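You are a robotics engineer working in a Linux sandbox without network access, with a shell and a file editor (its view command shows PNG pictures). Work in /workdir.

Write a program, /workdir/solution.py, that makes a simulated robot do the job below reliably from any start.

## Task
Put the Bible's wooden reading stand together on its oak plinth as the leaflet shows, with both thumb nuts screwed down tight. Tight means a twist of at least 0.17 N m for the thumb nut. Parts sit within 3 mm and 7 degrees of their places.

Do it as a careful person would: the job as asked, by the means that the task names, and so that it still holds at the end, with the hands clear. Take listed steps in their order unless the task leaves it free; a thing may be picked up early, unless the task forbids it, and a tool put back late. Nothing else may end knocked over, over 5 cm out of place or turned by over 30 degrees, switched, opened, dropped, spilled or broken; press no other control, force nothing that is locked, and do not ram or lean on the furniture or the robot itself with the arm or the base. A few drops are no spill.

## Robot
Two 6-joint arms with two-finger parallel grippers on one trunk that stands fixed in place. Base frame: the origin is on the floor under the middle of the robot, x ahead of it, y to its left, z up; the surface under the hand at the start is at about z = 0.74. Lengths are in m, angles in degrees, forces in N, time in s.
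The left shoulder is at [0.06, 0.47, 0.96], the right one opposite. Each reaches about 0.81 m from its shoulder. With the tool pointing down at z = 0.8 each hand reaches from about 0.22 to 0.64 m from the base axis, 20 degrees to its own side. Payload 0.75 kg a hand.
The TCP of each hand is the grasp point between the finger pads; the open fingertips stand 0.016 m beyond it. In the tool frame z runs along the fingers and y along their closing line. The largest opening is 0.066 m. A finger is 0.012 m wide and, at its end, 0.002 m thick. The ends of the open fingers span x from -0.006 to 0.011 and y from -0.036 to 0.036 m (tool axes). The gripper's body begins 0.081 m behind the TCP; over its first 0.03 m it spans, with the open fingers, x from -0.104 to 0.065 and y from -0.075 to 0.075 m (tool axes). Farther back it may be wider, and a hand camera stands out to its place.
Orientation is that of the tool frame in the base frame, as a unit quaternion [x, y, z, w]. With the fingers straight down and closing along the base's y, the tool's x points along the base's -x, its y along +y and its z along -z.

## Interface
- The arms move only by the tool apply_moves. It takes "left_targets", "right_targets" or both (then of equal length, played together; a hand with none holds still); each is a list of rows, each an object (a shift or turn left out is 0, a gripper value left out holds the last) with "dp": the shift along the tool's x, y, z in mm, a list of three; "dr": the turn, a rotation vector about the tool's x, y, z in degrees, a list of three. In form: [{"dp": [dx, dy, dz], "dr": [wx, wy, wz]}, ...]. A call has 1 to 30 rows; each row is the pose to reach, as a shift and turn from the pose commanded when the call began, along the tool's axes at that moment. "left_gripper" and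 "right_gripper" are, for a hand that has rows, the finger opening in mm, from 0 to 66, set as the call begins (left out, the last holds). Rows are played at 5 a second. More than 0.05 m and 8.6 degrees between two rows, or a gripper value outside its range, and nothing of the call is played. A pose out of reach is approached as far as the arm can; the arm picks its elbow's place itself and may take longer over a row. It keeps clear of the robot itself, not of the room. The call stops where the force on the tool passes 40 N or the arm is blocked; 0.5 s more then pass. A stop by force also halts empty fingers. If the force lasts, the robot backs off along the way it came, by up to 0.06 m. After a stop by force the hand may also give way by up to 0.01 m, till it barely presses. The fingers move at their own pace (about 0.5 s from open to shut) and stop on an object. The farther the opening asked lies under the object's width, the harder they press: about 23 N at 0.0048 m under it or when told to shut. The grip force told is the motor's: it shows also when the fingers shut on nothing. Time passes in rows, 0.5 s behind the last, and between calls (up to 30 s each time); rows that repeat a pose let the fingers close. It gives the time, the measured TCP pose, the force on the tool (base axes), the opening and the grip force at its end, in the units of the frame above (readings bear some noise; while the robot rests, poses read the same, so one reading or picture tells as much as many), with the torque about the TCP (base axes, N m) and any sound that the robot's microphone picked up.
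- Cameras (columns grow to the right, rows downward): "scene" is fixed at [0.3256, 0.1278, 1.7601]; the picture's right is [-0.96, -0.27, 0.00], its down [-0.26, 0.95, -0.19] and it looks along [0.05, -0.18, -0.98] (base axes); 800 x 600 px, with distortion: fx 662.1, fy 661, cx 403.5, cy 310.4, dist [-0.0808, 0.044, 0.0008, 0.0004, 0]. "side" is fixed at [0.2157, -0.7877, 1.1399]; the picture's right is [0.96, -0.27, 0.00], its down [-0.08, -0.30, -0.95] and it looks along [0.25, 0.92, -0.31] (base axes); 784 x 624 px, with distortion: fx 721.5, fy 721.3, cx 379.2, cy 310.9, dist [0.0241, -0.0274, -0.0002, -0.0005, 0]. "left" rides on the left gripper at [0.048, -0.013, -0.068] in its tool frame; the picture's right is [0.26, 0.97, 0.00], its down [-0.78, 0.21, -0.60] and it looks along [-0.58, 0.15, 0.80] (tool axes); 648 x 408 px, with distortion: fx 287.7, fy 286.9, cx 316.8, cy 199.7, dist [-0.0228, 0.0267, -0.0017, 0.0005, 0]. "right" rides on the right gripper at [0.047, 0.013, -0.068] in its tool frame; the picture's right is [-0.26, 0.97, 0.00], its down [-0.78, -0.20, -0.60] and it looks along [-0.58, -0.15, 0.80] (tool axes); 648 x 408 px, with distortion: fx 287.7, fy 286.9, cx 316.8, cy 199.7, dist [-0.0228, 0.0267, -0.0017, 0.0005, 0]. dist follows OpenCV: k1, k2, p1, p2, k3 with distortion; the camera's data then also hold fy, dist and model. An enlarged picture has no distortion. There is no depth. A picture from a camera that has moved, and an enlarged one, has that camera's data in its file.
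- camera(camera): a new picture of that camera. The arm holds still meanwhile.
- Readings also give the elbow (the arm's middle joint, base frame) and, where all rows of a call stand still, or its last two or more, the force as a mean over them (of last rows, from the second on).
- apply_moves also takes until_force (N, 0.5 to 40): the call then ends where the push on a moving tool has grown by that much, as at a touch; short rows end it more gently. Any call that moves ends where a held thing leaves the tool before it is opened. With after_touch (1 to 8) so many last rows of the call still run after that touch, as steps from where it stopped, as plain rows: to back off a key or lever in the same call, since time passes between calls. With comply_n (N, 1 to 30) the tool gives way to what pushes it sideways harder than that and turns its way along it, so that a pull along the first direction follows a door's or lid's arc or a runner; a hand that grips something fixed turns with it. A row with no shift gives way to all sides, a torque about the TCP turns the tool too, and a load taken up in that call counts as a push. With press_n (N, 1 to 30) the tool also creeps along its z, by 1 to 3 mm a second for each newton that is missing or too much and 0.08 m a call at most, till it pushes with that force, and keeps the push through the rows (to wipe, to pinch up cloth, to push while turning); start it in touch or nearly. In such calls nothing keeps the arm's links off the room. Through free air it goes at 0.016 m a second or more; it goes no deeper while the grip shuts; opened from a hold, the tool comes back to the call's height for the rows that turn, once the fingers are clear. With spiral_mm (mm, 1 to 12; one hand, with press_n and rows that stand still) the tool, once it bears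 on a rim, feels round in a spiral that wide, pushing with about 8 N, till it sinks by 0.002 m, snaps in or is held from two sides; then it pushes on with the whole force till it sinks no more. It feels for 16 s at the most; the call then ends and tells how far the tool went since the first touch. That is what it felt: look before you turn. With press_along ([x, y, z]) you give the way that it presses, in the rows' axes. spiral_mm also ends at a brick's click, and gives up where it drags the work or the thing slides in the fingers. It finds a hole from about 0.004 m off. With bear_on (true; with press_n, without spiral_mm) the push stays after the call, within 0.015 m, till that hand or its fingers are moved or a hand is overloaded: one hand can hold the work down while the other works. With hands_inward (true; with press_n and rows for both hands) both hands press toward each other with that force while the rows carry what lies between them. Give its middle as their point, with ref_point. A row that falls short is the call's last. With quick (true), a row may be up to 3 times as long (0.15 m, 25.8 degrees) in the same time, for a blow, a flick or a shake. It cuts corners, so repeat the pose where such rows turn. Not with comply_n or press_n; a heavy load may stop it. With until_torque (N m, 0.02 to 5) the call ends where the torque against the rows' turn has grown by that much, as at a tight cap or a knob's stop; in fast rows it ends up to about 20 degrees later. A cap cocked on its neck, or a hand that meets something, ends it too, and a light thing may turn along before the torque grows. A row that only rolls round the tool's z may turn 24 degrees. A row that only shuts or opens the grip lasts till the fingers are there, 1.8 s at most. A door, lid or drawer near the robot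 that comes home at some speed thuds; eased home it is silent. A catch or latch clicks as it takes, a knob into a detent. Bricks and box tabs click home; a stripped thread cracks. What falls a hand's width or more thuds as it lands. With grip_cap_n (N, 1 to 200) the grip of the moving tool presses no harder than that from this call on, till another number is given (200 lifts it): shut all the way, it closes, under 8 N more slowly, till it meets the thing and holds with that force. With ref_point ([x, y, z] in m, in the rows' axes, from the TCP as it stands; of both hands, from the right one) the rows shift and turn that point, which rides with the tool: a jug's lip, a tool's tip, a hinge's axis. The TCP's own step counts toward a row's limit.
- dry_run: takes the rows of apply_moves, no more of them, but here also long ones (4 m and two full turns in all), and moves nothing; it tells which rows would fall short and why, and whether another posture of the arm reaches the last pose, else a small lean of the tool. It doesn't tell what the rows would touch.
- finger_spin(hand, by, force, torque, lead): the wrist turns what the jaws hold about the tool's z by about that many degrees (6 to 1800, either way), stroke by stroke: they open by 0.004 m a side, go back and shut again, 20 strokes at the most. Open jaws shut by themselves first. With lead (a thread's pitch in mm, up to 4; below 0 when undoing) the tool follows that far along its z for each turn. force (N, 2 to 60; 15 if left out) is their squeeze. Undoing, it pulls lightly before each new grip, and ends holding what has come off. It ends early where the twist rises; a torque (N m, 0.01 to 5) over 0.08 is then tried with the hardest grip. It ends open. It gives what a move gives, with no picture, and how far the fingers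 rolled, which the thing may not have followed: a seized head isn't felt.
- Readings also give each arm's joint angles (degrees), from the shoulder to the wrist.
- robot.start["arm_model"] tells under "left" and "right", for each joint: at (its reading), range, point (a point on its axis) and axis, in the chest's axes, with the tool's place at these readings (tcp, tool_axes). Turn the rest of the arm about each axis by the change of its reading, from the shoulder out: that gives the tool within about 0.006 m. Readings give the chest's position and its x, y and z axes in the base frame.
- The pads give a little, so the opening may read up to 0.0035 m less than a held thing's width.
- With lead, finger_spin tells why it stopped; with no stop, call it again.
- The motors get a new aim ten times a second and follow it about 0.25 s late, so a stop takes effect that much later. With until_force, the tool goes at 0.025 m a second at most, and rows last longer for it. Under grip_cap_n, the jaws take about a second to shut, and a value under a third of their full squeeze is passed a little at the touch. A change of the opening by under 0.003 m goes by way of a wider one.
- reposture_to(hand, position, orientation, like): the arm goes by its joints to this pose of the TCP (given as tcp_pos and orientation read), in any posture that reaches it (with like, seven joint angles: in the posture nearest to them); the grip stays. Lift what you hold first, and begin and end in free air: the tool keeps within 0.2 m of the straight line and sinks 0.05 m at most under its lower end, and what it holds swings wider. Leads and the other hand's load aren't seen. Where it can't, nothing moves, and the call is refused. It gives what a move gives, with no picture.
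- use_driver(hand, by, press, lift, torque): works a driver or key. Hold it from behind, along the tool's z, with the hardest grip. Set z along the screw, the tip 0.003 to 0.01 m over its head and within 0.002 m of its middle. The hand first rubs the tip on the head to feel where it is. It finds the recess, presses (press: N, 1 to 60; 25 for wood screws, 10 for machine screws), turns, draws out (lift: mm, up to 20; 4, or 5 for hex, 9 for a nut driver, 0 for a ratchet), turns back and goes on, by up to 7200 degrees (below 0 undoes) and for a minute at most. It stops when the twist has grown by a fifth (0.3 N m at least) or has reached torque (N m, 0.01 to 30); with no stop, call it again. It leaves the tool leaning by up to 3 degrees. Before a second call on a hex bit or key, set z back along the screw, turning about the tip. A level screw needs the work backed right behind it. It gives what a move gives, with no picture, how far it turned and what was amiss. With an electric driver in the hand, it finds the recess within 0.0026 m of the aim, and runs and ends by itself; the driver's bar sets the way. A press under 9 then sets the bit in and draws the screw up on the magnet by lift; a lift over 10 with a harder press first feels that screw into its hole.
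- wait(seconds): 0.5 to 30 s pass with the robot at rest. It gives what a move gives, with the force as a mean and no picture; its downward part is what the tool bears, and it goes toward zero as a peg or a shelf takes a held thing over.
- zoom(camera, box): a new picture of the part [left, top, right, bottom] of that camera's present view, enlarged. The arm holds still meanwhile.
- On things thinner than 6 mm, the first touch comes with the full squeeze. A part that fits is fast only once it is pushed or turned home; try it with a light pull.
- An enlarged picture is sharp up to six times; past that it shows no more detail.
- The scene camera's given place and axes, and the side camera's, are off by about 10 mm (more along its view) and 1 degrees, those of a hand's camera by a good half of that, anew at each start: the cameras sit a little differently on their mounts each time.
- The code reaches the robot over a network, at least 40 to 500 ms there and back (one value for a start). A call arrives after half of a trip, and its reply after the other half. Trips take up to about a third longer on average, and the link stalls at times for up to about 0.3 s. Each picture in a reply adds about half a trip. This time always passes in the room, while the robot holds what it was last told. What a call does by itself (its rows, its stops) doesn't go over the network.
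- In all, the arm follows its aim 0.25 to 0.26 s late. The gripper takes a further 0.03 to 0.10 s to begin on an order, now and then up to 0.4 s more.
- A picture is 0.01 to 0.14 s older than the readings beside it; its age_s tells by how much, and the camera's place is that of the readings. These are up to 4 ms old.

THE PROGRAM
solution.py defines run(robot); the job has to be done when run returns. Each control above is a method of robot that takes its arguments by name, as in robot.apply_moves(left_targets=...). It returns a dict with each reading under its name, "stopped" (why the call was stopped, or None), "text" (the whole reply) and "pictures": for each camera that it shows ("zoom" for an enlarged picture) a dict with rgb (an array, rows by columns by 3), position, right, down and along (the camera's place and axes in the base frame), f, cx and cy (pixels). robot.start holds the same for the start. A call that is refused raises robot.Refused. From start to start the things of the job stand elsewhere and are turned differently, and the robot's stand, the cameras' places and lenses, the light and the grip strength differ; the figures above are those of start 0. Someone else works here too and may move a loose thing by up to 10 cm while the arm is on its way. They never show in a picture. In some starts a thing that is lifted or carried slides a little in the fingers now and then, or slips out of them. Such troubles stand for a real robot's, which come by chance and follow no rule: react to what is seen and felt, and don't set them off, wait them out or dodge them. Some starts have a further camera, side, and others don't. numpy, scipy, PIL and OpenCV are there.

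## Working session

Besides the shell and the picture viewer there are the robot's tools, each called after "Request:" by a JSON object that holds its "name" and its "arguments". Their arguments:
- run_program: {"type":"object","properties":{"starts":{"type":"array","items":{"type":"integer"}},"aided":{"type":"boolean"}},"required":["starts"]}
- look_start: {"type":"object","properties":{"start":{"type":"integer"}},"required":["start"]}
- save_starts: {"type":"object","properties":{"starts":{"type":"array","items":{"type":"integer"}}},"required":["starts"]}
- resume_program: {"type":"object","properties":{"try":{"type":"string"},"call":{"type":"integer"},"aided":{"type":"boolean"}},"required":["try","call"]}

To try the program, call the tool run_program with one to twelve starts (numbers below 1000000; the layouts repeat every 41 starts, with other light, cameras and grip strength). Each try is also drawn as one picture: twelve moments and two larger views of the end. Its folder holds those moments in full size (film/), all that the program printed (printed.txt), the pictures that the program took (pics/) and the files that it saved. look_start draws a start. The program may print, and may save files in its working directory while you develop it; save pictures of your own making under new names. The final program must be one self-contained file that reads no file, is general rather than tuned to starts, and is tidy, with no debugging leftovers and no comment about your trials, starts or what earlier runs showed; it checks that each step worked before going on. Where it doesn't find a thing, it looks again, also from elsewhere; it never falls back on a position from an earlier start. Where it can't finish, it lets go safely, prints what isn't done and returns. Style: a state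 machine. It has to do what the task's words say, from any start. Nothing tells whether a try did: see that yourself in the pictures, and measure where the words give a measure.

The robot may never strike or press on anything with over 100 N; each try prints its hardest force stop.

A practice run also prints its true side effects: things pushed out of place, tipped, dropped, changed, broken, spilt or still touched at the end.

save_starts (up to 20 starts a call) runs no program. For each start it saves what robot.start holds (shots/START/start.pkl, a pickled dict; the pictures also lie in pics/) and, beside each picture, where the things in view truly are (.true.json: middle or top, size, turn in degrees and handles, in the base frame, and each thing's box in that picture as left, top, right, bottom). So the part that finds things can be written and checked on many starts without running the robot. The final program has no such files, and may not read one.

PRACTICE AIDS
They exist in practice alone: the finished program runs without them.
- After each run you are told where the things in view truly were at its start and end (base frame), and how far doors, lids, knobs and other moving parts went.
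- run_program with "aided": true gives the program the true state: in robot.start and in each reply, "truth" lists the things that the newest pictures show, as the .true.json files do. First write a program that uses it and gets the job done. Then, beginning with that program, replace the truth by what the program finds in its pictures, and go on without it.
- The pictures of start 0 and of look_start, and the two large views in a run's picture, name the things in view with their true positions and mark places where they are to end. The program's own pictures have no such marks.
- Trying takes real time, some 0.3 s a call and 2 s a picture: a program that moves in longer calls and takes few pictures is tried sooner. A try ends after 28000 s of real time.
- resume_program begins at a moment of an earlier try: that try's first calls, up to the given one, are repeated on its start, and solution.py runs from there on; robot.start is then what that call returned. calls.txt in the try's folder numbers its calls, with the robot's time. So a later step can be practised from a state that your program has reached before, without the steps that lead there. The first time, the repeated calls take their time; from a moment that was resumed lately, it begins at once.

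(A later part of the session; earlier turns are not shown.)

```bash
cd /workdir; cat src/d_fit.py src/f_world.py
```

```text
# ----------------------------------------------- fitting shapes to pictures

class Slack:
    """What is unknown about a pose: shifts along and turns round three axes at a pivot."""

    def __init__(self, pivot, millimetres, degrees, axes=np.eye(3)):
        self.pivot, self.axes = np.array(pivot, float), axes
        self.scale = np.diag(np.r_[np.ones(3) * millimetres * MM, np.ones(3) * degrees * DEG])
        self.value, self.doubt = np.zeros(6), np.eye(6)

    def motion(self):
        step = self.scale @ self.value
        rotation = turn(self.axes @ step[3:])
        return frame(rotation, self.pivot + self.axes @ step[:3] - rotation @ self.pivot)

    def effect(self, points, gradients):
        """How the measures with these gradients at these points change with each unknown."""
        arms = points - carry(self.motion(), self.pivot)
        return np.hstack([gradients @ self.axes, np.cross(arms, gradients) @ self.axes]) @ self.scale


class Placed:
    """Something with a guessed pose, moved by its slacks from the first to the last."""

    def __init__(self, guess, slacks=()):
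        self.guess, self.slacks = guess, list(slacks)

    @property
    def pose(self):
        pose = self.guess
        for slack in self.slacks:
            pose = slack.motion() @ pose
        return pose


class Body(Placed):
    """A shape in the room. One that is not measured only hides others."""

    def __init__(self, shape, guess, slacks=(), measured=True, margin=0.0):
        super().__init__(guess, slacks)
        self.shape, self.measured, self.margin = shape, measured, margin
        self.support, self.seen = 0.0, 0.0


def camera_pose(picture):
    axes = np.array([picture["right"], picture["down"], picture["along"]], float).T
    return rigid(frame(axes, picture["position"]))


class View(Placed):
    """A picture, with the pose that its camera is thought to have."""

    def __init__(self, picture, guess=None, slacks=(), mat=None):
        super().__init__(camera_pose(picture) if guess is None else guess, slacks)
        self.mat = mat
        self.focal = np.array([picture["f"], picture.get("fy", picture["f"])], float)
        self.centre = np.array([picture["cx"], picture["cy"]], float)
        self.distortion = np.array(picture.get("dist", np.zeros(5)), float)
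        self.rgb = cv2.GaussianBlur(np.asarray(picture["rgb"], np.float32), (0, 0), 0.6)
        self.size = np.array(self.rgb.shape[1::-1])

    def pixels(self, local):
        """Pixels of points given in the camera's frame; far off for those out of its field."""
        depth = np.maximum(local[..., 2], 1e-4)
        x, y = local[..., 0] / depth, local[..., 1] / depth
        k1, k2, p1, p2, k3 = self.distortion
        r2 = np.minimum(x * x + y * y, 2.5)
        radial = 1 + r2 * (k1 + r2 * (k2 + r2 * k3))
        bent = np.stack([x * radial + 2 * p1 * x * y + p2 * (r2 + 2 * x * x),
                         y * radial + 2 * p2 * x * y + p1 * (r2 + 2 * y * y)], -1)
        return np.clip(bent * self.focal + self.centre, -1e4, 1e4)

    def project(self, points):
        return self.pixels(carry(inverse(self.pose), points))

    def inside(self, pixels, border=3):
        return np.all((pixels >= border) & (pixels <= self.size - 1 - border), axis=-1)

    def sample(self, pixels):
        pixels = pixels.astype(np.float32)
        return cv2.remap(self.rgb, pixels[..., 0], pixels[..., 1], cv2.INTER_LINEAR,
                         borderMode=cv2.BORDER_REPLICATE)

    def read(self, image, points, outside):
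        """The values of an image of this view at points in the room."""
        return self.at(image, self.project(points), outside)

    def at(self, image, pixels, outside):
        u, v = np.moveaxis(np.clip(pixels.round().astype(int), 0, self.size - 1), -1, 0)
        return np.where(self.inside(pixels, 0), image[v, u], outside)

    def covered(self, bodies, border=0):
        """Where the picture shows these bodies."""
        mask = np.zeros(self.size[::-1], np.uint8)
        for body in bodies:
            placing = inverse(self.pose) @ body.pose
            for *_, corners in body.shape.solids:
                local = carry(placing, corners)
                if local[:, 2].max() > 0.005:
                    cv2.fillConvexPoly(mask, cv2.convexHull(self.pixels(local).round().astype(np.int32)), 1)
        return grown(mask, border) > 0

    def mat_tone(self):
        """The mat's colour: the least red of the large areas on the table."""
        xs, ys = np.meshgrid(np.arange(0.3, 0.7, 0.004), np.arange(-0.6, 0.4, 0.004))
        pixels = self.project(np.stack([xs, ys, np.full_like(xs, TABLE)], -1))
        tone = tones(self.sample(pixels))[self.inside(pixels)]
        tone = tone[tone[:, 2] > np.percentile(tone[:, 2], 75) - 0.6]
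        middle = np.median(tone[tone[:, 0] <= np.percentile(tone[:, 0], 20)], axis=0)
        for _ in range(5):
            spread = np.linalg.norm((tone - middle)[:, :2], axis=1)
            middle = np.median(tone[spread <= max(0.04, np.percentile(spread, 5))], axis=0)
        return middle

    def materials(self):
        """Each pixel's material, by its hue round the grey point beside the mat's colour."""
        tone = tones(self.rgb) - self.mat
        red, yellow = tone[..., 0] - 0.12, tone[..., 1] + 0.045
        hue, strength = np.arctan2(yellow, red) / DEG, np.hypot(red, yellow)
        grey = np.where(tone[..., 2] > -0.4, WHITE, BLACK)
        return np.select([strength < 0.06, (hue > 112) | (hue < -165), strength < np.where(grey == BLACK, 0.13, 0.08),
                          hue > 67, hue > 43, hue > -20], [grey, MAT, grey, BRASS, OAK, WALNUT], grey)

    def greys(self):
        """Where the picture has no colour, as on the robot itself, with a small border."""
        return grown(cv2.medianBlur((self.materials >= WHITE).astype(np.uint8), 3), 2) > 0

    def shows(self, material):
        """Where the picture may show a material; glare leaves brass almost white."""
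        return (self.materials == material) | ((material == BRASS) & (self.rgb[..., :2].min(-1) > 245))

    def colour_match(self, body, others):
        """The share of a body's picture that has its colour."""
        eye = self.pose[:3, 3]
        points = carry(body.pose, body.shape.skin(4 * MM))[::1 + len(body.shape.skin(4 * MM)) // 400]
        points = points[cast(eye, points, others)[0] > 1]
        found = self.read(self.shows(body.shape.material), points, -1)
        return float(np.sum(found == 1) / (np.sum(found >= 0) + 1e-9))


def grown(image, radius):
    return cv2.dilate(image, cv2.getStructuringElement(cv2.MORPH_ELLIPSE, (2 * radius + 1,) * 2))


def tones(rgb):
    """Colours as (log red/green, log green/blue, log brightness)."""
    logs = np.log(rgb + 8)
    return np.stack([logs[..., 0] - logs[..., 1], logs[..., 1] - logs[..., 2],
                     np.log(rgb.mean(-1) + 8)], -1)


def cast(eye, targets, bodies, shrink=0.0):
    """For rays from eye through targets: the first hit's range (1 at the target), material, normal."""
    reach = np.full(len(targets), np.inf)
    material = np.full(len(targets), MAT)
    normal = np.zeros((len(targets), 3))
    for body in bodies:
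        pose = body.pose
        origin = carry(inverse(pose), eye)
        rays = (targets - eye) @ pose[:3, :3]
        ways = unit(rays)
        for planes, middle, radius, stuff, _ in body.shape.solids:
            offset = middle - origin
            near = np.flatnonzero(offset @ offset - (ways @ offset) ** 2 < (radius + body.margin) ** 2)
            if not len(near):
                continue
            slopes = rays[near] @ planes[:, :3].T + 1e-12
            ranges = -(planes[:, :3] @ origin + planes[:, 3] + shrink - body.margin) / slopes
            entries = np.where(slopes < 0, ranges, -np.inf)
            entry = entries.max(1)
            hit = (entry < np.where(slopes > 0, ranges, np.inf).min(1)) & (entry > 0) & (entry < reach[near])
            reach[near[hit]], material[near[hit]] = entry[hit], stuff
            normal[near[hit]] = planes[entries[hit].argmax(1), :3] @ pose[:3, :3].T
    return reach, material, normal


class Edges:
    """The model edges that a view should show, and the picture's edges near each of them."""

    CHOICES = 4

    def __init__(self, view, bodies, slacks, radius):
        self.view = view
        camera = view.pose
        eye = camera[:3, 3]
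        parts = []
        for index, body in enumerate(bodies):
            if body.measured:
                pose = body.pose
                points, tangents, pits = body.shape.edges(carry(inverse(pose), eye))
                parts.append(np.hstack([carry(pose, points), tangents @ pose[:3, :3].T,
                                        pits @ pose[:3, :3].T, np.full((len(points), 1), index)]))
        arms = [body for body in bodies if body.shape.material == BLACK and not body.measured]
        things = [body for body in bodies if body not in arms]
        table = np.vstack(parts + [np.zeros((0, 10))])
        table = table[view.inside(view.project(table[:, :3]))]
        table = table[cast(eye, table[:, :3], things, 0.25 * MM)[0] > 1]
        points, tangents, pits = table[:, :3], table[:, 3:6], table[:, 6:9]
        distance = np.linalg.norm(points - eye, axis=1)
        outward = np.cross(unit(points - eye), tangents)
        squareness = np.linalg.norm(outward, axis=1)
        outward = unit(outward)
        aside = outward * np.maximum(0.7 * MM, 1.5 * distance / view.focal[0])[:, None]
        far_a, stuff_a, normal_a = cast(eye, points - aside, things)
        far_b, stuff_b, normal_b = cast(eye, points + aside, things)
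        by_arm = ((cast(eye, points - aside, arms)[0] < far_a) | (cast(eye, points + aside, arms)[0] < far_b))

        contrast = COLOURS[stuff_b] - COLOURS[stuff_a]
        differ = stuff_a != stuff_b
        pit = np.sum(pits * outward, 1)
        is_pit = ~differ & (np.abs(pit) > 0.15) & (stuff_a != MAT)
        gap = np.abs(np.minimum(far_a, 9) - np.minimum(far_b, 9)) * distance
        crease = ~differ & (stuff_a != MAT) & ((np.sum(normal_a * normal_b, 1) < 0.75) | (gap > 15 * MM))
        contrast[is_pit] = np.outer(-np.sign(pit[is_pit]), (0, 0, 0.3))
        weight = np.select([differ, is_pit, crease], [1.0, 0.6, 0.4]) * np.clip(squareness * 1.5, 0, 1)
        own = np.array([body.shape.material for body in bodies])[table[:, 9].astype(int)]
        weight[((stuff_a == BLACK) | (stuff_b == BLACK)) != (own == BLACK)] = 0
        if arms:
            weight[by_arm & view.read(view.greys, points, True)] = 0
        weight[(own == BLACK) & ~differ] = 0
        weight[np.minimum(far_a, far_b) < 1 - 8 * MM / distance] = 0

        tops = [np.isin(stuff, (OAK, WALNUT)) & (normal[:, 2] > 0.95)
                for stuff, normal in ((stuff_a, normal_a), (stuff_b, normal_b))]
        glossy = (tops[0] | tops[1]) & (eye[2] - points[:, 2] < 0.75 * distance)

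        keep = weight > 0.1
        points, tangents, outward = points[keep], tangents[keep], outward[keep]
        self.points, self.outward, self.weight, self.contrast = points, outward, weight[keep], contrast[keep]
        self.owner, self.shiny, self.glossy = table[keep, 9].astype(int), own[keep] == BRASS, glossy[keep]
        self.by_arm = by_arm[keep]  # where the arm's rough outline leaves open whether the edge shows
        self.pixels = view.project(points)
        self.along = unit(view.project(points + 1e-4 * tangents) - self.pixels)
        self.normal = self.along[:, ::-1] * (1, -1)
        growth = np.sum((view.project(points + 1e-4 * outward) - self.pixels) * self.normal, 1) / 1e-4
        self.normal *= np.sign(growth)[:, None]
        gradients = outward * np.abs(growth)[:, None]
        self.jacobian = np.zeros((len(points), 6 * len(slacks)))
        for k, slack in enumerate(slacks):
            sign = np.array([(slack in body.slacks) - (slack in view.slacks) for body in bodies])
            self.jacobian[:, 6 * k:6 * k + 6] = slack.effect(points, gradients) * sign[self.owner, None]
        self.offsets, self.strengths = self.search(radius)

    def search(self, radius):
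        if not len(self.points):
            return np.zeros((0, self.CHOICES)), np.zeros((0, self.CHOICES))
        steps = np.arange(-radius - 3, radius + 4)
        line = self.pixels[:, None] + steps[:, None] * self.normal[:, None]
        rgb = sum(self.view.sample(line + t * self.along[:, None]) for t in (-2, -1, 0, 1, 2)) / 5
        tone = tones(rgb)
        glare = self.shiny[:, None] * np.clip((rgb[..., 0] - 235) / 18, 0, 1)
        tone[..., 1] += glare * np.maximum(0.7 - tone[..., 1], 0)
        slope = np.linalg.norm(rgb[:, 2:] - rgb[:, :-2], axis=2)
        before, here, after = slope[:, 1:-3], slope[:, 2:-2], slope[:, 3:-1]
        peak = (here >= before) & (here > after) & self.view.inside(line[:, 3:-3])
        refined = steps[3:-3] + 0.5 * (before - after) / np.minimum(before - 2 * here + after, -1e-6)
        change = (tone[:, 6:] + tone[:, 5:-1] - tone[:, :-6] - tone[:, 1:-5]) / 2
        sharp = tone[:, 4:-2, 2] - tone[:, 2:-4, 2]
        trust = np.where(np.abs(self.contrast[:, 2:]) > 0.7, (1, 1, 0.3), (1, 1, 0.08))
        template = self.contrast * trust
        match = np.einsum("nsc,nc->ns", change, template) / (np.sum(template * self.contrast, 1) + 1e-9)[:, None]
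        coloured = np.abs(self.contrast[:, :2]).sum(1) > 0
        shading = np.where(self.contrast[:, 2:] == 0, np.abs(sharp), sharp * np.sign(self.contrast[:, 2:]))
        strength = np.where(coloured[:, None], np.minimum(match * 1.6, 1) * np.minimum(here / 14, 1),
                            (shading - 0.03) / 0.14)
        washed_out = 0.7 * self.glossy[:, None] * np.clip((np.abs(sharp) - 0.03) / 0.14, 0, 1)
        strength = np.clip(strength, washed_out, 1) * peak
        if self.by_arm.any():
            strength[self.by_arm] *= ~self.view.at(self.view.greys, line[self.by_arm, 3:-3], True)
        rank = strength * (0.7 + 0.3 * here / (here.max(1, keepdims=True) + 1e-9))
        best = np.argsort(-rank * (1 - 0.3 * np.abs(steps[3:-3]) / radius), axis=1)[:, :self.CHOICES]
        return np.take_along_axis(refined * peak, best, 1), np.take_along_axis(rank, best, 1)


def settle(jacobian, weight, offsets, strengths, values, starts, widths):
    """Pulls each start to the nearest pose at which model and picture edges meet; gives the best."""
    size = len(values)
    steps = starts - values
    for width in widths:
        misses = offsets - (steps @ jacobian.T)[:, :, None]
        votes = strengths * np.exp(-0.5 * np.minimum((misses / width) ** 2, 40))
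        total = votes.sum(2)
        miss = (votes * misses).sum(2) / total.clip(1e-9)
        trust = weight * total / (total + 0.2) / (2 * width ** 2)
        information = (jacobian.T * trust[:, None]) @ jacobian + np.eye(size)
        pull = (trust * miss) @ jacobian - (values + steps)
        steps = steps + np.linalg.solve(information, pull[:, :, None])[:, :, 0]
    misses = offsets - (steps @ jacobian.T)[:, :, None]
    agreement = (strengths * np.exp(-0.5 * np.minimum((misses / max(1.5, widths[-1])) ** 2, 40))).max(2)
    best = np.argmax(agreement @ weight - 0.7 * np.sum((values + steps) ** 2, 1))
    return values + steps[best], agreement[best], information[best]


def fit(sights, radius=30):
    """Moves the slacks of (view, bodies) pairs till the shapes lie on the pictures' edges.

    Each body is left with how much of its edges was in sight (seen) and the share
    of those that the pictures bear out (support). A long thing's sides fit anywhere
    along it, so its support is never much more than that of its ends.
    """
    bodies = list(dict.fromkeys(body for _, shown in sights for body in shown))
    slacks = list(dict.fromkeys(s for placed in [view for view, _ in sights] + bodies for s in placed.slacks))
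    random = np.random.default_rng(1)
    for reach in [r for r in (radius, radius // 2) if r > 8] + [8, 4]:
        found = [Edges(view, shown, slacks, reach) for view, shown in sights]
        jacobian, weight, offsets, strengths, outward, by_arm = (
            np.concatenate([getattr(edges, name) for edges in found])
            for name in ("jacobian", "weight", "offsets", "strengths", "outward", "by_arm"))
        values = np.concatenate([slack.value for slack in slacks])
        starts = values[None]
        if reach > 8 and len(weight):
            scatter = random.normal(size=(15, len(values)))
            moved = np.sqrt(np.mean((scatter @ jacobian.T) ** 2))
            starts = np.vstack([starts, values + scatter * min(1.2, 0.45 * reach / (moved + 1e-9))])
        widths = np.geomspace(reach / 3.5, max(0.9, reach / 14), 9)
        values, agreement, information = settle(jacobian, weight, offsets, strengths, values, starts, widths)
        doubt = np.linalg.inv(information)
        for k, slack in enumerate(slacks):
            own = slice(6 * k, 6 * k + 6)
            slack.value, slack.doubt = values[own], doubt[own, own]
    owners = np.array([bodies.index(shown[k]) for edges, (_, shown) in zip(found, sights) for k in edges.owner])
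    for index, body in enumerate(bodies):
        mine = ~by_arm & (owners == index)
        body.seen = float(weight[mine].sum())
        overall = float(agreement[mine] @ weight[mine]) / (body.seen + 1e-9)
        ends = weight[mine] * (outward[mine] @ body.pose[:3, 0]) ** 2
        body.support = min(overall, 0.13 + float(agreement[mine] @ ends + 3 * overall) / (ends.sum() + 3))


# ------------------------------------------------------------------- world

ON_TABLE = ((3, 3, 0), (0, 0, 1.5))
IN_SEAT = ((1.5, 1.5, 0.5), (1, 1, 1))
ASKEW = ((2.5, 2.5, 1.5), (3, 3, 1.5))
IN_HAND = ((2.5, 0.5, 2.5), (1, 3.5, 1))
PADS = np.array([3.5, 0, 8]) * MM  # where the fingers bear on a part, in the tool frame


class Thing:
    """A thing on the table, or carried by a hand or by another thing."""

    def __init__(self, kind, pose):
        self.kind, self.shape = kind, kind.shape
        self.carrier, self.local, self.freedom = None, pose, ON_TABLE
        self.support, self.seen, self.colour = 0.0, 0.0, 0.0
        self.proved = self.sized_up = False

    @property
    def pose(self):
        return self.local if self.carrier is None else self.carrier.pose @ self.local

    @property
    def held(self):
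        return isinstance(self.carrier, Arm)

    @property
    def shown(self):
        """Whether the last look bore it out."""
        return self.seen > 6 and self.support > 0.45 and self.colour > 0.3

    @property
    def gainsaid(self):
        """Whether the last look had its place in sight and did not bear it out."""
        return self.seen > 6 and not self.shown

    def put(self, pose):
        self.local = pose if self.carrier is None else inverse(self.carrier.pose) @ pose

    def attach(self, carrier, freedom):
        """From now on it moves with the carrier, and is that unsure (mm, degrees) along the carrier's axes."""
        pose = self.pose
        self.carrier, self.freedom = carrier, freedom
        self.put(pose)

    def slack(self, widen=1):
        millimetres, degrees = np.array(self.freedom) * widen
        if self.carrier is None:
            return Slack(self.pose[:3, 3], millimetres, degrees)
        pivot = carry(self.carrier.pose, PADS) if self.held else self.pose[:3, 3]
        return Slack(pivot, millimetres, degrees, self.carrier.pose[:3, :3])

    def points(self, spacing=2 * MM):
        return carry(self.pose, self.shape.skin(spacing))


class World:
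    """The arms and the things, kept in step with what the cameras show."""

    def __init__(self, robot):
        self.robot = robot
        self.arms = self.left, self.right = Arm(robot, "left"), Arm(robot, "right")
        self.things, self.decoys, self.clutter = [], [], Clutter()
        self.scene, self.scene_error, self.scene_known = None, np.eye(4), False

    def other(self, arm):
        return self.left if arm is self.right else self.right

    def all(self, kind):
        return [thing for thing in self.things if thing.kind is kind]

    def missing(self, kind):
        return max(0, NEEDED[kind] - len(self.all(kind)))

    def add(self, kind, pose):
        self.things.append(Thing(kind, pose))
        return self.things[-1]

    def forget(self, thing):
        self.things = [each for each in self.things if thing not in (each, each.carrier)]

    def load(self, arm):
        return next((thing for thing in self.things if thing.carrier is arm), None)

    def riders(self, holder):
        return [thing for thing in self.things if thing.carrier is holder]

    def scene_view(self):
        picture = self.robot.camera(camera="scene")["pictures"]["scene"]
        self.scene = View(picture, self.scene_error @ camera_pose(picture))
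        self.scene.mat = self.scene.mat_tone()
        return self.scene

    def close_view(self, point, half):
        """An enlarged picture of the scene camera round a point, if that is in its field."""
        size, middle = self.scene.size, self.scene.project(point)
        if not self.scene.inside(middle):
            return None
        halves = size / size.min() * half * self.scene.focal[0] / length(point - self.scene.pose[:3, 3])
        halves = np.clip(halves, size / 12, size / 2)
        middle = np.clip(middle, halves, size - halves)
        box = [int(value) for value in (*(middle - halves), *(middle + halves))]
        picture = self.robot.zoom(camera="scene", box=box)["pictures"]["zoom"]
        return View(picture, self.scene_error @ camera_pose(picture), mat=self.scene.mat)

    def hand_view(self, arm):
        picture = arm.picture()
        return View(picture, arm.pose @ arm.mount, mat=arm.mat)

    def relief(self, things):
        """The height of these things over the table, cell by cell."""
        heights = np.zeros(MAP_SIZE, np.float32)
        for points in (thing.points() for thing in things):
            np.maximum.at(heights, cells(points), points[:, 2] - TABLE)
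        return heights

    def hiding(self, arm=None, slacks=None):
        """The parts of both arms that may hide things from a hand's camera or from the scene camera."""
        bodies = []
        for each in self.arms:
            chain = slacks[each] if slacks else ()
            bodies += each.bodies(chain, 1.2 * MM)[:1] if each is arm else each.bodies(chain)
        return bodies

    def calibrate(self, arm):
        """Finds the hand camera's place on its mount from the outlines of the fingers."""
        pictures = []
        for opening in (0.02, WIDE):
            arm.grip(opening)
            read = arm.read
            pictures.append((arm.picture(), finger_shape(arm.opening)))
            arm.told_mount = between(arm.told_mount, inverse(read) @ camera_pose(pictures[-1][0]), 0.35)
        arm.mat = View(pictures[-1][0]).mat_tone()
        mount = nominal_mount(arm.side)
        for start in [ORIGIN] + [sign * 1.5 * axis for axis in np.eye(3) for sign in (1, -1)]:
            slack = Slack(mount[:3, 3], np.array([4.5, 3.5, 6.5]), 0.5)
            slack.value[:3] = start
            sights = [(View(picture, mount, [slack]), [Body(shape, np.eye(4))]) for picture, shape in pictures]
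            fit(sights, 60)
            if min(bodies[0].support for _, bodies in sights) > 0.7:
                arm.mount = sights[0][0].pose
                return True
        return False

    def calibrate_scene(self, anchors):
        """Finds the scene camera's height and lean from things that are known to lie on the table."""
        views = [self.close_view(thing.pose[:3, 3], 0.16) for thing in anchors]
        error = Slack(self.scene.pose[:3, 3], np.array([8, 8, 14]), np.array([0.8, 0.8, 0.1]))
        slacks = {thing: [Slack(thing.pose[:3, 3], np.array([20, 20, 0]), np.array([0, 0, 2]))]
                  for thing in self.things if thing.carrier is None}
        bodies = {thing: Body(thing.shape, thing.pose, slacks[thing.carrier or thing]) for thing in self.things}
        for view in views:
            view.slacks = [error]
        fit([(view, list(bodies.values()) + self.hiding()) for view in views], 12)
        self.scene_known = all(bodies[thing].support > 0.5 for thing in anchors)
        if self.scene_known:
            self.scene_error = error.motion() @ self.scene_error
            self.scene.guess = error.motion() @ self.scene.guess
            for thing in slacks:
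                thing.put(bodies[thing].pose)

    def look(self, arm, target=None, above=False, radius=24):
        """Corrects the hand and all that its camera shows; tells whether the target was borne out.

        With above, the scene camera's picture of the target is taken in too; with no arm, that camera alone.
        """
        views = [self.hand_view(arm)] if arm else []
        if (above and self.scene_known) or not arm:
            views += filter(None, [self.close_view(target.pose[:3, 3], 0.17)])
        views = views or [self.scene_view()]
        load = arm and self.load(arm)
        needed = {thing: 1 for thing in (target, load) if thing}
        slacks, bodies = self.match(arm, views, radius, needed)
        if load and load.gainsaid:
            self.find_in_hand(arm, views[0])
        if any(thing.gainsaid for thing in needed):
            needed = {thing: 3 if thing.gainsaid and thing is not load else 1 for thing in needed}
            slacks, bodies = self.match(arm, views, radius * max(needed.values()) ** 0.7, needed)
        shown = [thing for thing in bodies if thing.shown]
        if arm and sum(thing.seen for thing in shown if thing.carrier is not arm) > 25:
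            for each in self.arms:
                if each is arm or self.load(each) in shown:
                    each.learn(slacks[each][0])
        for thing in shown:
            guess = bodies[thing].guess
            thing.local = rigid(thing.local @ inverse(guess) @ slacks[thing][0].motion() @ guess)
        self.view = views[0]
        return target is None or target.shown

    def find_in_hand(self, arm, view):
        """Finds where a held part is between the fingers, even if it has slid or turned a good way."""
        load, view = self.load(arm), copy.copy(view)
        view.slacks = []
        others = [Body(thing.shape, thing.pose, measured=False) for thing in self.things if thing is not load]
        others += self.hiding(arm)

        def rated(pose, bonus=0.0):
            body = Body(load.shape, pose, [load.slack(1.3)])
            fit([(view, [body] + others)], 24)
            return bonus + body.seen * body.support / (body.seen + 4), body.pose

        marks = [rated(load.pose, 0.12)]
        if marks[0][0] < 0.72:
            material = load.shape.material
            credit = np.select([view.covered([body for body in others if body.shape.material in (material, BLACK)]),
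                                view.shows(material), view.materials < WHITE], [0, 1, -1], 0)
            pads, steps = carry(arm.pose, PADS), np.linspace(-24, 24, 9) * MM
            poses = [shift(*arm.pose[:3, :3] @ (x, 0, z)) @ spin(arm.pose[:3, 1], degrees * DEG, pads) @ load.pose
                     for x in steps for z in steps for degrees in range(-30, 31, 10)]
            poses += [load.pose @ shift(x) for x in np.arange(-0.1, 0.1, 0.008)]
            poses = [pose for pose in poses if load.shape.distance(carry(inverse(pose), [pads])) < 4 * MM
                     and load.shape.distance(carry(inverse(pose), [view.pose[:3, 3]])) > 12 * MM]
            poses.sort(key=lambda pose: -credit[view.covered([Body(load.shape, pose)])].sum())
            marks += map(rated, poses[:5])
        mark, pose = max(marks, key=lambda each: each[0])
        if mark > 0.42:
            load.put(rigid(pose))

    def match(self, arm, views, radius, widened):
        """Fits all things that are near to the views, and once more without those that do not fit."""
        eye = views[0].pose[:3, 3]
        near = [thing for thing in self.things if any(
            view.inside(view.project(thing.points(10 * MM)), -10).any() for view in views)]
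        doubted = [thing for thing in near if thing not in widened
                   and np.linalg.norm(thing.points(10 * MM) - eye, axis=1).min() > 0.16 + 1.3 * (eye[2] - TABLE)]
        for thing in self.things:
            thing.support = thing.seen = thing.colour = 0.0
        for _ in range(2):
            slacks = {None: [], **{each: [each.slack()] for each in self.arms}}
            for thing in sorted(self.things, key=lambda thing: isinstance(thing.carrier, Thing)):
                slacks[thing] = [thing.slack(widened.get(thing, 1))] + slacks[thing.carrier]
            bodies = {thing: Body(thing.shape, thing.pose, slacks[thing], thing not in doubted) for thing in near}
            views[0].slacks = slacks[arm]
            sights = [(view, list(bodies.values()) + self.hiding(arm if view is views[0] else None, slacks))
                      for view in views]
            fit(sights, int(radius))
            measured = [thing for thing in near if thing not in doubted]
            for thing in measured:
                body = bodies[thing]
                thing.support, thing.seen = body.support, body.seen
                thing.colour = max(view.colour_match(body, [other for other in shown if other is not body])
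                                   for view, shown in sights)
            wrong = [thing for thing in measured if thing.seen > 12 and not thing.shown and thing not in widened]
            if not wrong:
                break
            doubted += wrong
        return slacks, bodies
```

```bash
cd /workdir; cat src/i_moves.py; cat dev/drop.py dev/dv.py
```

```text
# ------------------------------------------------------------------- moves

class Trouble(Exception):
    """A step did not come out as it should."""


class Hands:
    """The moves of the job, each guided by the hand's camera and checked."""

    def __init__(self, world):
        self.world = world

    def gripped(self, arm):
        """Whether the fingers have shut on something of the width that their grasp is meant for."""
        return -5 * MM < arm.opening - arm.grasp.width < 3.5 * MM

    def expect(self, arm, stopped=None):
        load = self.world.load(arm)
        if load and arm.opening < 3 * MM:
            raise Trouble(f"the {load.kind.name} has left the {arm.name} hand")
        if stopped:
            raise Trouble(f"the {arm.name} arm was {stopped}")

    def move(self, arm, pose, pace=0.5, **options):
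        self.expect(arm, arm.move(pose, pace, **options))

    def see(self, arm, thing, above=False, again=False):
        """Looks at a thing. One that has been seen just before may now be out of sight, but not gainsaid."""
        self.world.look(arm, thing, above)
        shown = any(each.shown for each in [thing] + self.world.riders(thing))
        if not (shown or thing.carrier is arm or (again and not thing.gainsaid)):
            raise Trouble(f"the {arm.name} camera does not show the {thing.kind.name} where it should be")

    def travel(self, arm, target, opening=None, stay_up=False):
        """Goes to a pose: up till there is room, across, and down."""
        world, load = self.world, self.world.load(arm)
        room = Room(world, hands=[world.other(arm)])
        points = hand_points(max(arm.opening, opening or 0))
        if load:
            points = np.vstack([points, carry(load.local, load.shape.skin(8 * MM))])

        def above(pose):
            heights = [raised(pose, height) for height in np.arange(0, 0.3, 0.01)]
            return next((each for each in heights if room.roomy(each, points)), pose)

        def clear(joints):
            return room.gap(carry(arm.pose_at(joints), points), ROOMY) > 0.8 * ROOMY

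        rise, end = above(arm.pose), above(target)
        first, last = arm.joints_for(rise), arm.joints_for(end)
        count = 2 + int(np.abs(last - first)[:5].max() / (1.5 * DEG) + abs(last - first)[5] / (8 * DEG))
        crossing, up = np.linspace(first, last, count), np.array([0, -1, 0, 0, 1, 0]) * DEG
        lifts = np.array([next((lift for lift in range(30) if clear(joints + lift * up)), 30) for joints in crossing])
        offsets = np.abs(np.subtract.outer(np.arange(count), np.arange(count)))
        lifts = (lifts - np.maximum(offsets - 3, 0)).max(1)
        if apart(arm.pose, arm.pose_at(first + lifts[0] * up))[0] > 5 * MM:
            self.expect(arm, arm.follow(arm.straight(rise) + [first + lifts[0] * up], 0.6))
        self.expect(arm, arm.follow(crossing + np.outer(lifts, up), 0.8 if load else 1.0, opening=opening))
        if apart(arm.pose, target)[0] > 8 * MM and not stay_up:
            self.move(arm, target, 0.6)

    def retire(self, arm):
        """Takes an empty hand out of the way and out of sight; one with a load only rises clear."""
        if self.world.load(arm):
            self.travel(arm, arm.pose, stay_up=True)
        elif apart(arm.pose, arm.rest)[0] > 0.03:
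            self.travel(arm, arm.rest)

    def home_in(self, arm, pose):
        """Goes the last millimetres to a pose, but does not stay pressing on what the fingertips meet."""
        for back in (4 * MM, MM, 0, 0):
            if arm.borne or (not back and apart(arm.pose, pose)[0] < 1.8 * MM):
                break
            self.expect(arm, arm.play([arm.joints_for(backed(pose, back))] * 2))
        if arm.borne:
            self.expect(arm, arm.play([arm.joints_for(raised(arm.pose, MM))] * 2, 0))

    def approach(self, thing, hold, distance=0.06):
        """Brings the open hand in front of a hold on a thing, and looks at it."""
        world, arm = self.world, hold.arm
        self.travel(arm, backed(thing.pose @ hold.way @ hold.grasp.pose, distance), hold.grasp.opening)
        if thing.kind is nut_kind and not thing.held:
            world.look(arm, thing)
            thing.proved = Finder(world, world.view, arm).prove(thing)
            if not thing.proved:
                raise Trouble("no thumb nut is where one seemed to be")
        self.see(arm, thing, thing.kind.seen_from_above, again=thing.held)

    def close_on(self, thing, hold):
        """Goes in to a hold on a thing and shuts the hand; gives the thing's pose in the hand."""
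        arm, tool = hold.arm, hold.way @ hold.grasp.pose
        self.move(arm, backed(thing.pose @ tool, 0.022), 0.4)
        self.see(arm, thing, again=True)
        self.move(arm, backed(thing.pose @ tool, 0.008), 0.4)
        self.home_in(arm, thing.pose @ tool)
        if apart(arm.pose, thing.pose @ tool)[0] > 6 * MM:
            raise Trouble(f"the {arm.name} hand does not get to the {thing.kind.name}")
        arm.grasp = hold.grasp
        arm.grip(0)
        if not self.gripped(arm):
            raise Trouble(f"the {arm.name} hand has not got the {thing.kind.name}")
        off = inverse(thing.pose @ tool) @ arm.pose
        return inverse(hold.grasp.pose @ frame(turn(turn_vector(off[:3, :3]) * EY), off[:3, 3] * (1, 0, 1)))

    def ease(self, arm):
        """Takes the push off whatever the hand bears on."""
        arm.play([arm.joints] * 2, 0)

    def let_go(self, arm, back=0.05):
        self.ease(arm)
        arm.grip(arm.grasp.opening)
        arm.grasp = None
        self.move(arm, backed(arm.pose, back), 0.3)

    def pick(self, thing, hold):
        local = self.close_on(thing, hold)
        thing.carrier, thing.local, thing.freedom = hold.arm, local, IN_HAND
        self.move(hold.arm, raised(hold.arm.pose, thing.kind.joint.entry + 0.015), 0.2)
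        self.see(hold.arm, thing)

    def hand_over(self, thing, pose, taker):
        giver = thing.carrier
        self.travel(giver, pose @ inverse(thing.local))
        self.see(giver, thing)
        self.approach(thing, taker, 0.08)
        local = self.close_on(thing, taker)
        thing.carrier, thing.local = taker.arm, local
        self.let_go(giver, 0.09)
        taker.arm.grip(0)
        self.expect(taker.arm)
        self.retire(giver)
        self.see(taker.arm, thing)

    def lower(self, thing, goal, heights, learn=0.0):
        """Leads a held part through these heights over its goal; tells at what height it ended."""
        arm = thing.carrier
        path = [arm.joints_for(raised(goal, height) @ inverse(thing.local)) for height in heights]
        self.expect(arm, arm.play(path + path[-1:], learn))
        return thing.pose[2, 3] - goal[2, 3]

    def lay_down(self, thing, goal):
        arm = thing.carrier
        self.travel(arm, raised(goal, 0.02) @ inverse(thing.local))
        self.see(arm, thing)
        self.lower(thing, goal, (0.012, 0.008), 0.6)
        for height in np.arange(4, -12, -3) * MM:
            if self.lower(thing, goal, [height]) > height + 3 * MM:
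                break
        flat = flat_pose(*thing.pose[:2, 3], goal[2, 3], heading((thing.pose @ inverse(goal))[:3, 0]))
        thing.carrier, thing.local, thing.freedom = None, flat @ frame(goal[:3, :3]), ON_TABLE
        self.let_go(arm)
        self.see(arm, thing)

    def insert(self, thing, plinth, seat):
        """Puts a held part down into its seat on the plinth, and tries anew where it does not go in."""
        arm, joint = thing.carrier, thing.kind.joint
        self.travel(arm, raised(plinth.pose @ seat, joint.entry + 0.02) @ inverse(thing.local))
        self.see(arm, plinth, thing.kind.seen_from_above)
        first = thing.local
        for count, aim in enumerate(joint.aims):
            self.move(arm, raised(plinth.pose @ seat, joint.entry + 0.009) @ inverse(thing.local), 0.3)
            self.see(arm, plinth, thing.kind.seen_from_above, again=True)
            slid, turned = apart(shift(*PADS), thing.local @ inverse(first) @ shift(*PADS))
            if count and (slid > 6 * MM or turned > 8 * DEG):
                raise Trouble(f"the {thing.kind.name} has slid in the fingers")
            goal = plinth.pose @ shift(*aim) @ seat
            for height in (6, 4.5, 3, 2.5, 2, 2):
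                self.lower(thing, goal, [joint.entry + height * MM], 0.6)
                if height <= 3 and length(thing.pose[:2, 3] - goal[:2, 3]) < 0.7 * MM:
                    break
            if self.sink(thing, goal, count < joint.spirals):
                self.world.find_in_hand(arm, self.world.hand_view(arm))
                rise = (thing.points(8 * MM) - carry(goal, thing.shape.skin(8 * MM)))[:, 2].max()
                if rise < joint.home + 3 * MM and misfit(thing, shift(*(thing.pose - goal)[:2, 3]) @ goal) < 1.6:
                    return
            self.move(arm, raised(arm.pose, goal[2, 3] + joint.entry + 0.009 - thing.pose[2, 3]), 0.25)
        raise Trouble(f"the {thing.kind.name} does not go into its place")

    def sink(self, thing, goal, feel):
        """Lowers a part from just over its seat, and may feel it in from the rim; tells whether it went in."""
        joint = thing.kind.joint
        for top in np.arange(joint.entry + 2 * MM, 0, -joint.stride):
            bottom = max(top - joint.stride, -2.5 * MM)
            height = self.lower(thing, goal, np.linspace(top, bottom, 4)[1:])
            entered = height < joint.entry - 7 * MM
            if height > max(bottom + joint.lag + entered * 3 * MM, joint.home):
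                if feel:
                    self.lower(thing, goal, [height - MM])
                    thing.carrier.feel_in(7, 3.5)
                    self.expect(thing.carrier)
                return thing.pose[2, 3] - goal[2, 3] < joint.home
        return self.lower(thing, goal, (-3 * MM, -4.5 * MM)) < joint.home

    def slide(self, plinth, hold, poses):
        """Pinches the plinth's end and draws it over the table through these poses."""
        arm, tool = hold.arm, hold.way @ hold.grasp.pose
        self.approach(plinth, hold)
        self.close_on(plinth, hold)
        height = arm.pose[2, 3]
        for pose in poses:
            target = pose @ tool
            target[2, 3] = height
            start, count = arm.pose, 1 + int(apart(arm.pose, target)[0] / 0.05)
            for k in range(count):
                before = arm.pose
                self.move(arm, between(start, target, (k + 1) / count), 0.25)
                plinth.put(shift(*(arm.pose - before)[:2, 3]) @ plinth.pose)
                self.see(arm, plinth, above=True)
        self.let_go(arm)
        self.see(arm, plinth, above=True)

    def screw(self, arm, nut, seat):
        """Turns a nut that sits on its stud down stroke by stroke; gives the twist that it ends with."""
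        grasp, plinth = nut_kind.grasps[0], nut.carrier
        start, end = 165 * DEG * arm.side, -165 * DEG * arm.side
        nut.local, twist = raised(seat, max(0.0, nut.local[2, 3] - seat[2, 3])), 0.0
        for stroke in range(12):
            self.expect(arm, arm.roll(start))
            if stroke % 2 == 0:
                self.see(arm, nut)
            height = max(0.0, nut.local[2, 3] - seat[2, 3])
            centred = frame(DOWN, (plinth.pose @ raised(seat, height) @ grasp.pose)[:3, 3])
            joints = np.r_[arm.joints_for(centred)[:5], start]
            for _ in range(3):
                if apart(arm.pose, arm.pose_at(joints))[0] > 1.5 * MM:
                    self.expect(arm, arm.play([joints] * 2))
            arm.grasp = grasp
            arm.grip(0)
            if not self.gripped(arm):
                raise Trouble("the fingers do not find the thumb nut")
            if arm.roll(end, 0.9 * MM, (23 if height > 4 * MM else 12) * DEG, until_torque=0.16):
                twist = max(twist, self.tighten(arm, end))
            if not self.gripped(arm):
                raise Trouble("the thumb nut has slipped from the fingers")
            nut.local = raised(nut.local, -min(0.9 * MM, height))
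            arm.grip(0.036)
            if twist > TIGHT + 0.04:
                break
        self.let_go(arm, 0.03)
        return twist

    def tighten(self, arm, end):
        """Turns on in small steps till the twist is ample or the pads slip; gives the most that it reached."""
        readings, peak = [0.0], 0.0
        while peak < AMPLE and len(readings) < 26 and abs(arm.joints[5]) < abs(end) + 8 * DEG and self.gripped(arm):
            arm.roll(arm.command[5] - arm.side * (3 if readings[-1] < 0.05 else 1.2) * DEG)
            readings.append(arm.twist)
            peak = max(peak, np.mean(readings[-2:]))
        return peak - WRIST_FRICTION


# Twists in N m: what the job asks, the reading to stop at, and the wrist's own share in it.
TIGHT, AMPLE, WRIST_FRICTION = 0.17, 0.37, 0.06


def misfit(thing, goal):
    """How far a part is from its goal, with 1 for 3 mm or 5 degrees."""
    off, middle = inverse(goal) @ thing.pose, thing.shape.skin().mean(0)
    axis = {nut_kind: EZ, peg_kind: EZ, rail_kind: EX}.get(thing.kind)
    if axis is None:
        angle = min(apart(way, off)[1] for way in thing.kind.alike)
    else:
        cosine = axis @ off[:3, :3] @ axis
        angle = np.arccos(np.clip(abs(cosine) if thing.kind is rail_kind else cosine, -1, 1))
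    return max(length(carry(off, middle) - middle) / (3 * MM), angle / (5 * DEG))
"""dev: lets go of carried parts at random, and records how they lie"""
from aid import *
import aid,random
def inject(robot,kinds=('si','ra','pe'),again=.25,record=True,seed=0):
    rnd=random.Random(int(abs(robot.start['left_tcp_pos'][0])*1e4)+seed); S=dict(job=None,left=None,done={},part=None)
    _pick,_ho,_follow,_search=Hands.pick,Hands.hand_over,Arm.follow,Job.search
    def pick(self,thing,hold):
        j=S['job']; S['left']=None; _pick(self,thing,hold); key=j.step; n=S['done'].get(key,0)
        if AB[thing.kind] in kinds and j.goal is not None and (n==0 or (n==1 and rnd.random()<again)):
            late=j.plan.taker is not None and rnd.random()<.3
            S.update(left=None if late else rnd.random()**1.5*28,late=late,part=thing,key=key)
    def ho(self,thing,pose,taker):
        _ho(self,thing,pose,taker)
        if S.get('late'): S.update(left=rnd.random()*28,late=False)
    def follow(arm,path,pace=1.0,**o):
        p=S['part']
        if S['left'] is not None and p.carrier is arm:
            path=list(path); P=[arm.pose_at(j) for j in [arm.joints,*path]]; g=np.cumsum([max(d/.032,a/(6.5*DEG))/pace for d,a in map(apart,P,P[1:])])
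            if g[-1]>S['left'] or S['job'].state_name=='insert' and len(path)<12 and P[-1][2,3]<P[0][2,3]-.005:
                k=max(1,int(np.searchsorted(g,min(S['left'],g[-1]/2 if g[-1]<S['left'] else 99)))); _follow(arm,path[:k],pace,**o)
                arm.grip(.05); arm.grip(0); S['left']=None; S['done'][S['key']]=S['done'].get(S['key'],0)+1; S['fell']=p
                log('  DROP #%d'%arm.robot.n,AB[p.kind],desc(p.pose)); print('DROP',AB[p.kind],end=' ')
                return 'dropped'
            S['left']-=g[-1]
        return _follow(arm,path,pace,**o)
    def search(job):
        p=S.pop('fell',None); w=job.world
        if p and record:
            shots=[]; SHOTS.clear(); w.scene_view(); T=[x for x in w.robot.truth if x['name']==p.kind.name]
            off=np.zeros(3); x,d=true_of(w,job.plinth); off=d*MM if x else off
            T=[x for x in T if all(length(carry(t.pose,mid(t.kind))-off-x['centre'])>.012 for t in w.all(p.kind))]
            if T:
                c=T[0]['centre']+off; log('  LIES',T[0]); print('lies',T[0]['centre'],T[0].get('tilt'),end=' '); views=[(w.scene,None),(w.close_view(c,.16),None),(w.close_view(c,.07),None)]
                views=[(v,w.hiding()) for v,_ in views if v]; pics=[next(iter(s.values())) for s in SHOTS]
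                opts=[(strain(a,t)+abs(yaw+a.side*50)/100+length(a.shoulder-c),a,t) for a in w.arms for yaw in(-90,-45,0,45,90,180) for t in[flat_pose(*c[:2],1.0,yaw*DEG)@frame(DOWN,(-.14,0,0))]]
                cost,a,t=min(opts,key=lambda o:o[0])
                if cost<99:
                    job.hands.travel(a,t); w.look(a); SHOTS.clear(); v=w.hand_view(a); views.append((v,w.hiding(a))); pics.append(SHOTS[-1][a.name]); job.hands.retire(a)
                data=dict(kind=p.kind.name,true=T[0],off=off,last=p.pose,views=[(dict(q,rgb=cv2.imencode('.png',q['rgb'])[1]),v.pose,v.mat) for (v,h),q in zip(views,pics)],state=dumps(w,(job,[[(b.shape,b.pose,b.margin) for b in h] for v,h in views])))
                pickle.dump(data,open('D%04d.pk'%w.robot.n,'wb'))
            else: log('  LIES nowhere'); print('unseen',end=' ')
        return _search(job)
    search.__name__='search'
    Hands.pick,Hands.hand_over,Arm.follow,Job.search=pick,ho,follow,search
    def until(job,name): S['job']=job; job.state_name=name; return name=='search' and job.troubles>3
    return until
from aid import *
def case(f):
    d=pickle.load(open(f,'rb'))
    class R: Refused=KeyError; truth=None
    job,H=loads(R(),d['state']); V=[]
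    for (q,pose,mat),h in zip(d['views'],H):
        V.append((View(dict(q,rgb=cv2.imdecode(q['rgb'],1)),pose,mat=mat),[Body(s,p,measured=False,margin=m) for s,p,m in h]))
    return d,job,V
def sheet(ims,cols,W=400):
    ims=[cv2.resize(i,(W,W*3//4),interpolation=cv2.INTER_AREA) for i in ims]; ims+=[ims[0]*0]*(-len(ims)%cols)
    cv2.imwrite('/tmp/m.png',np.vstack([np.hstack(ims[i:i+cols]) for i in range(0,len(ims),cols)]))
if __name__=='__main__':
    ims=[]
    for f in sorted(x for r in sys.argv[1:] for x in glob.glob('/workdir/runs/%s*/D*.pk'%r)):
        d,job,V=case(f)
        for v,h in (V[1],V[-1]):
            im=np.ascontiguousarray(v.rgb[:,:,::-1].astype(np.uint8)); cv2.putText(im,f.split('/')[-2][2:]+' '+f[-7:-3],(5,30),0,1.1,(0,255,255),2); ims.append(im)
    sheet(ims,4)
```

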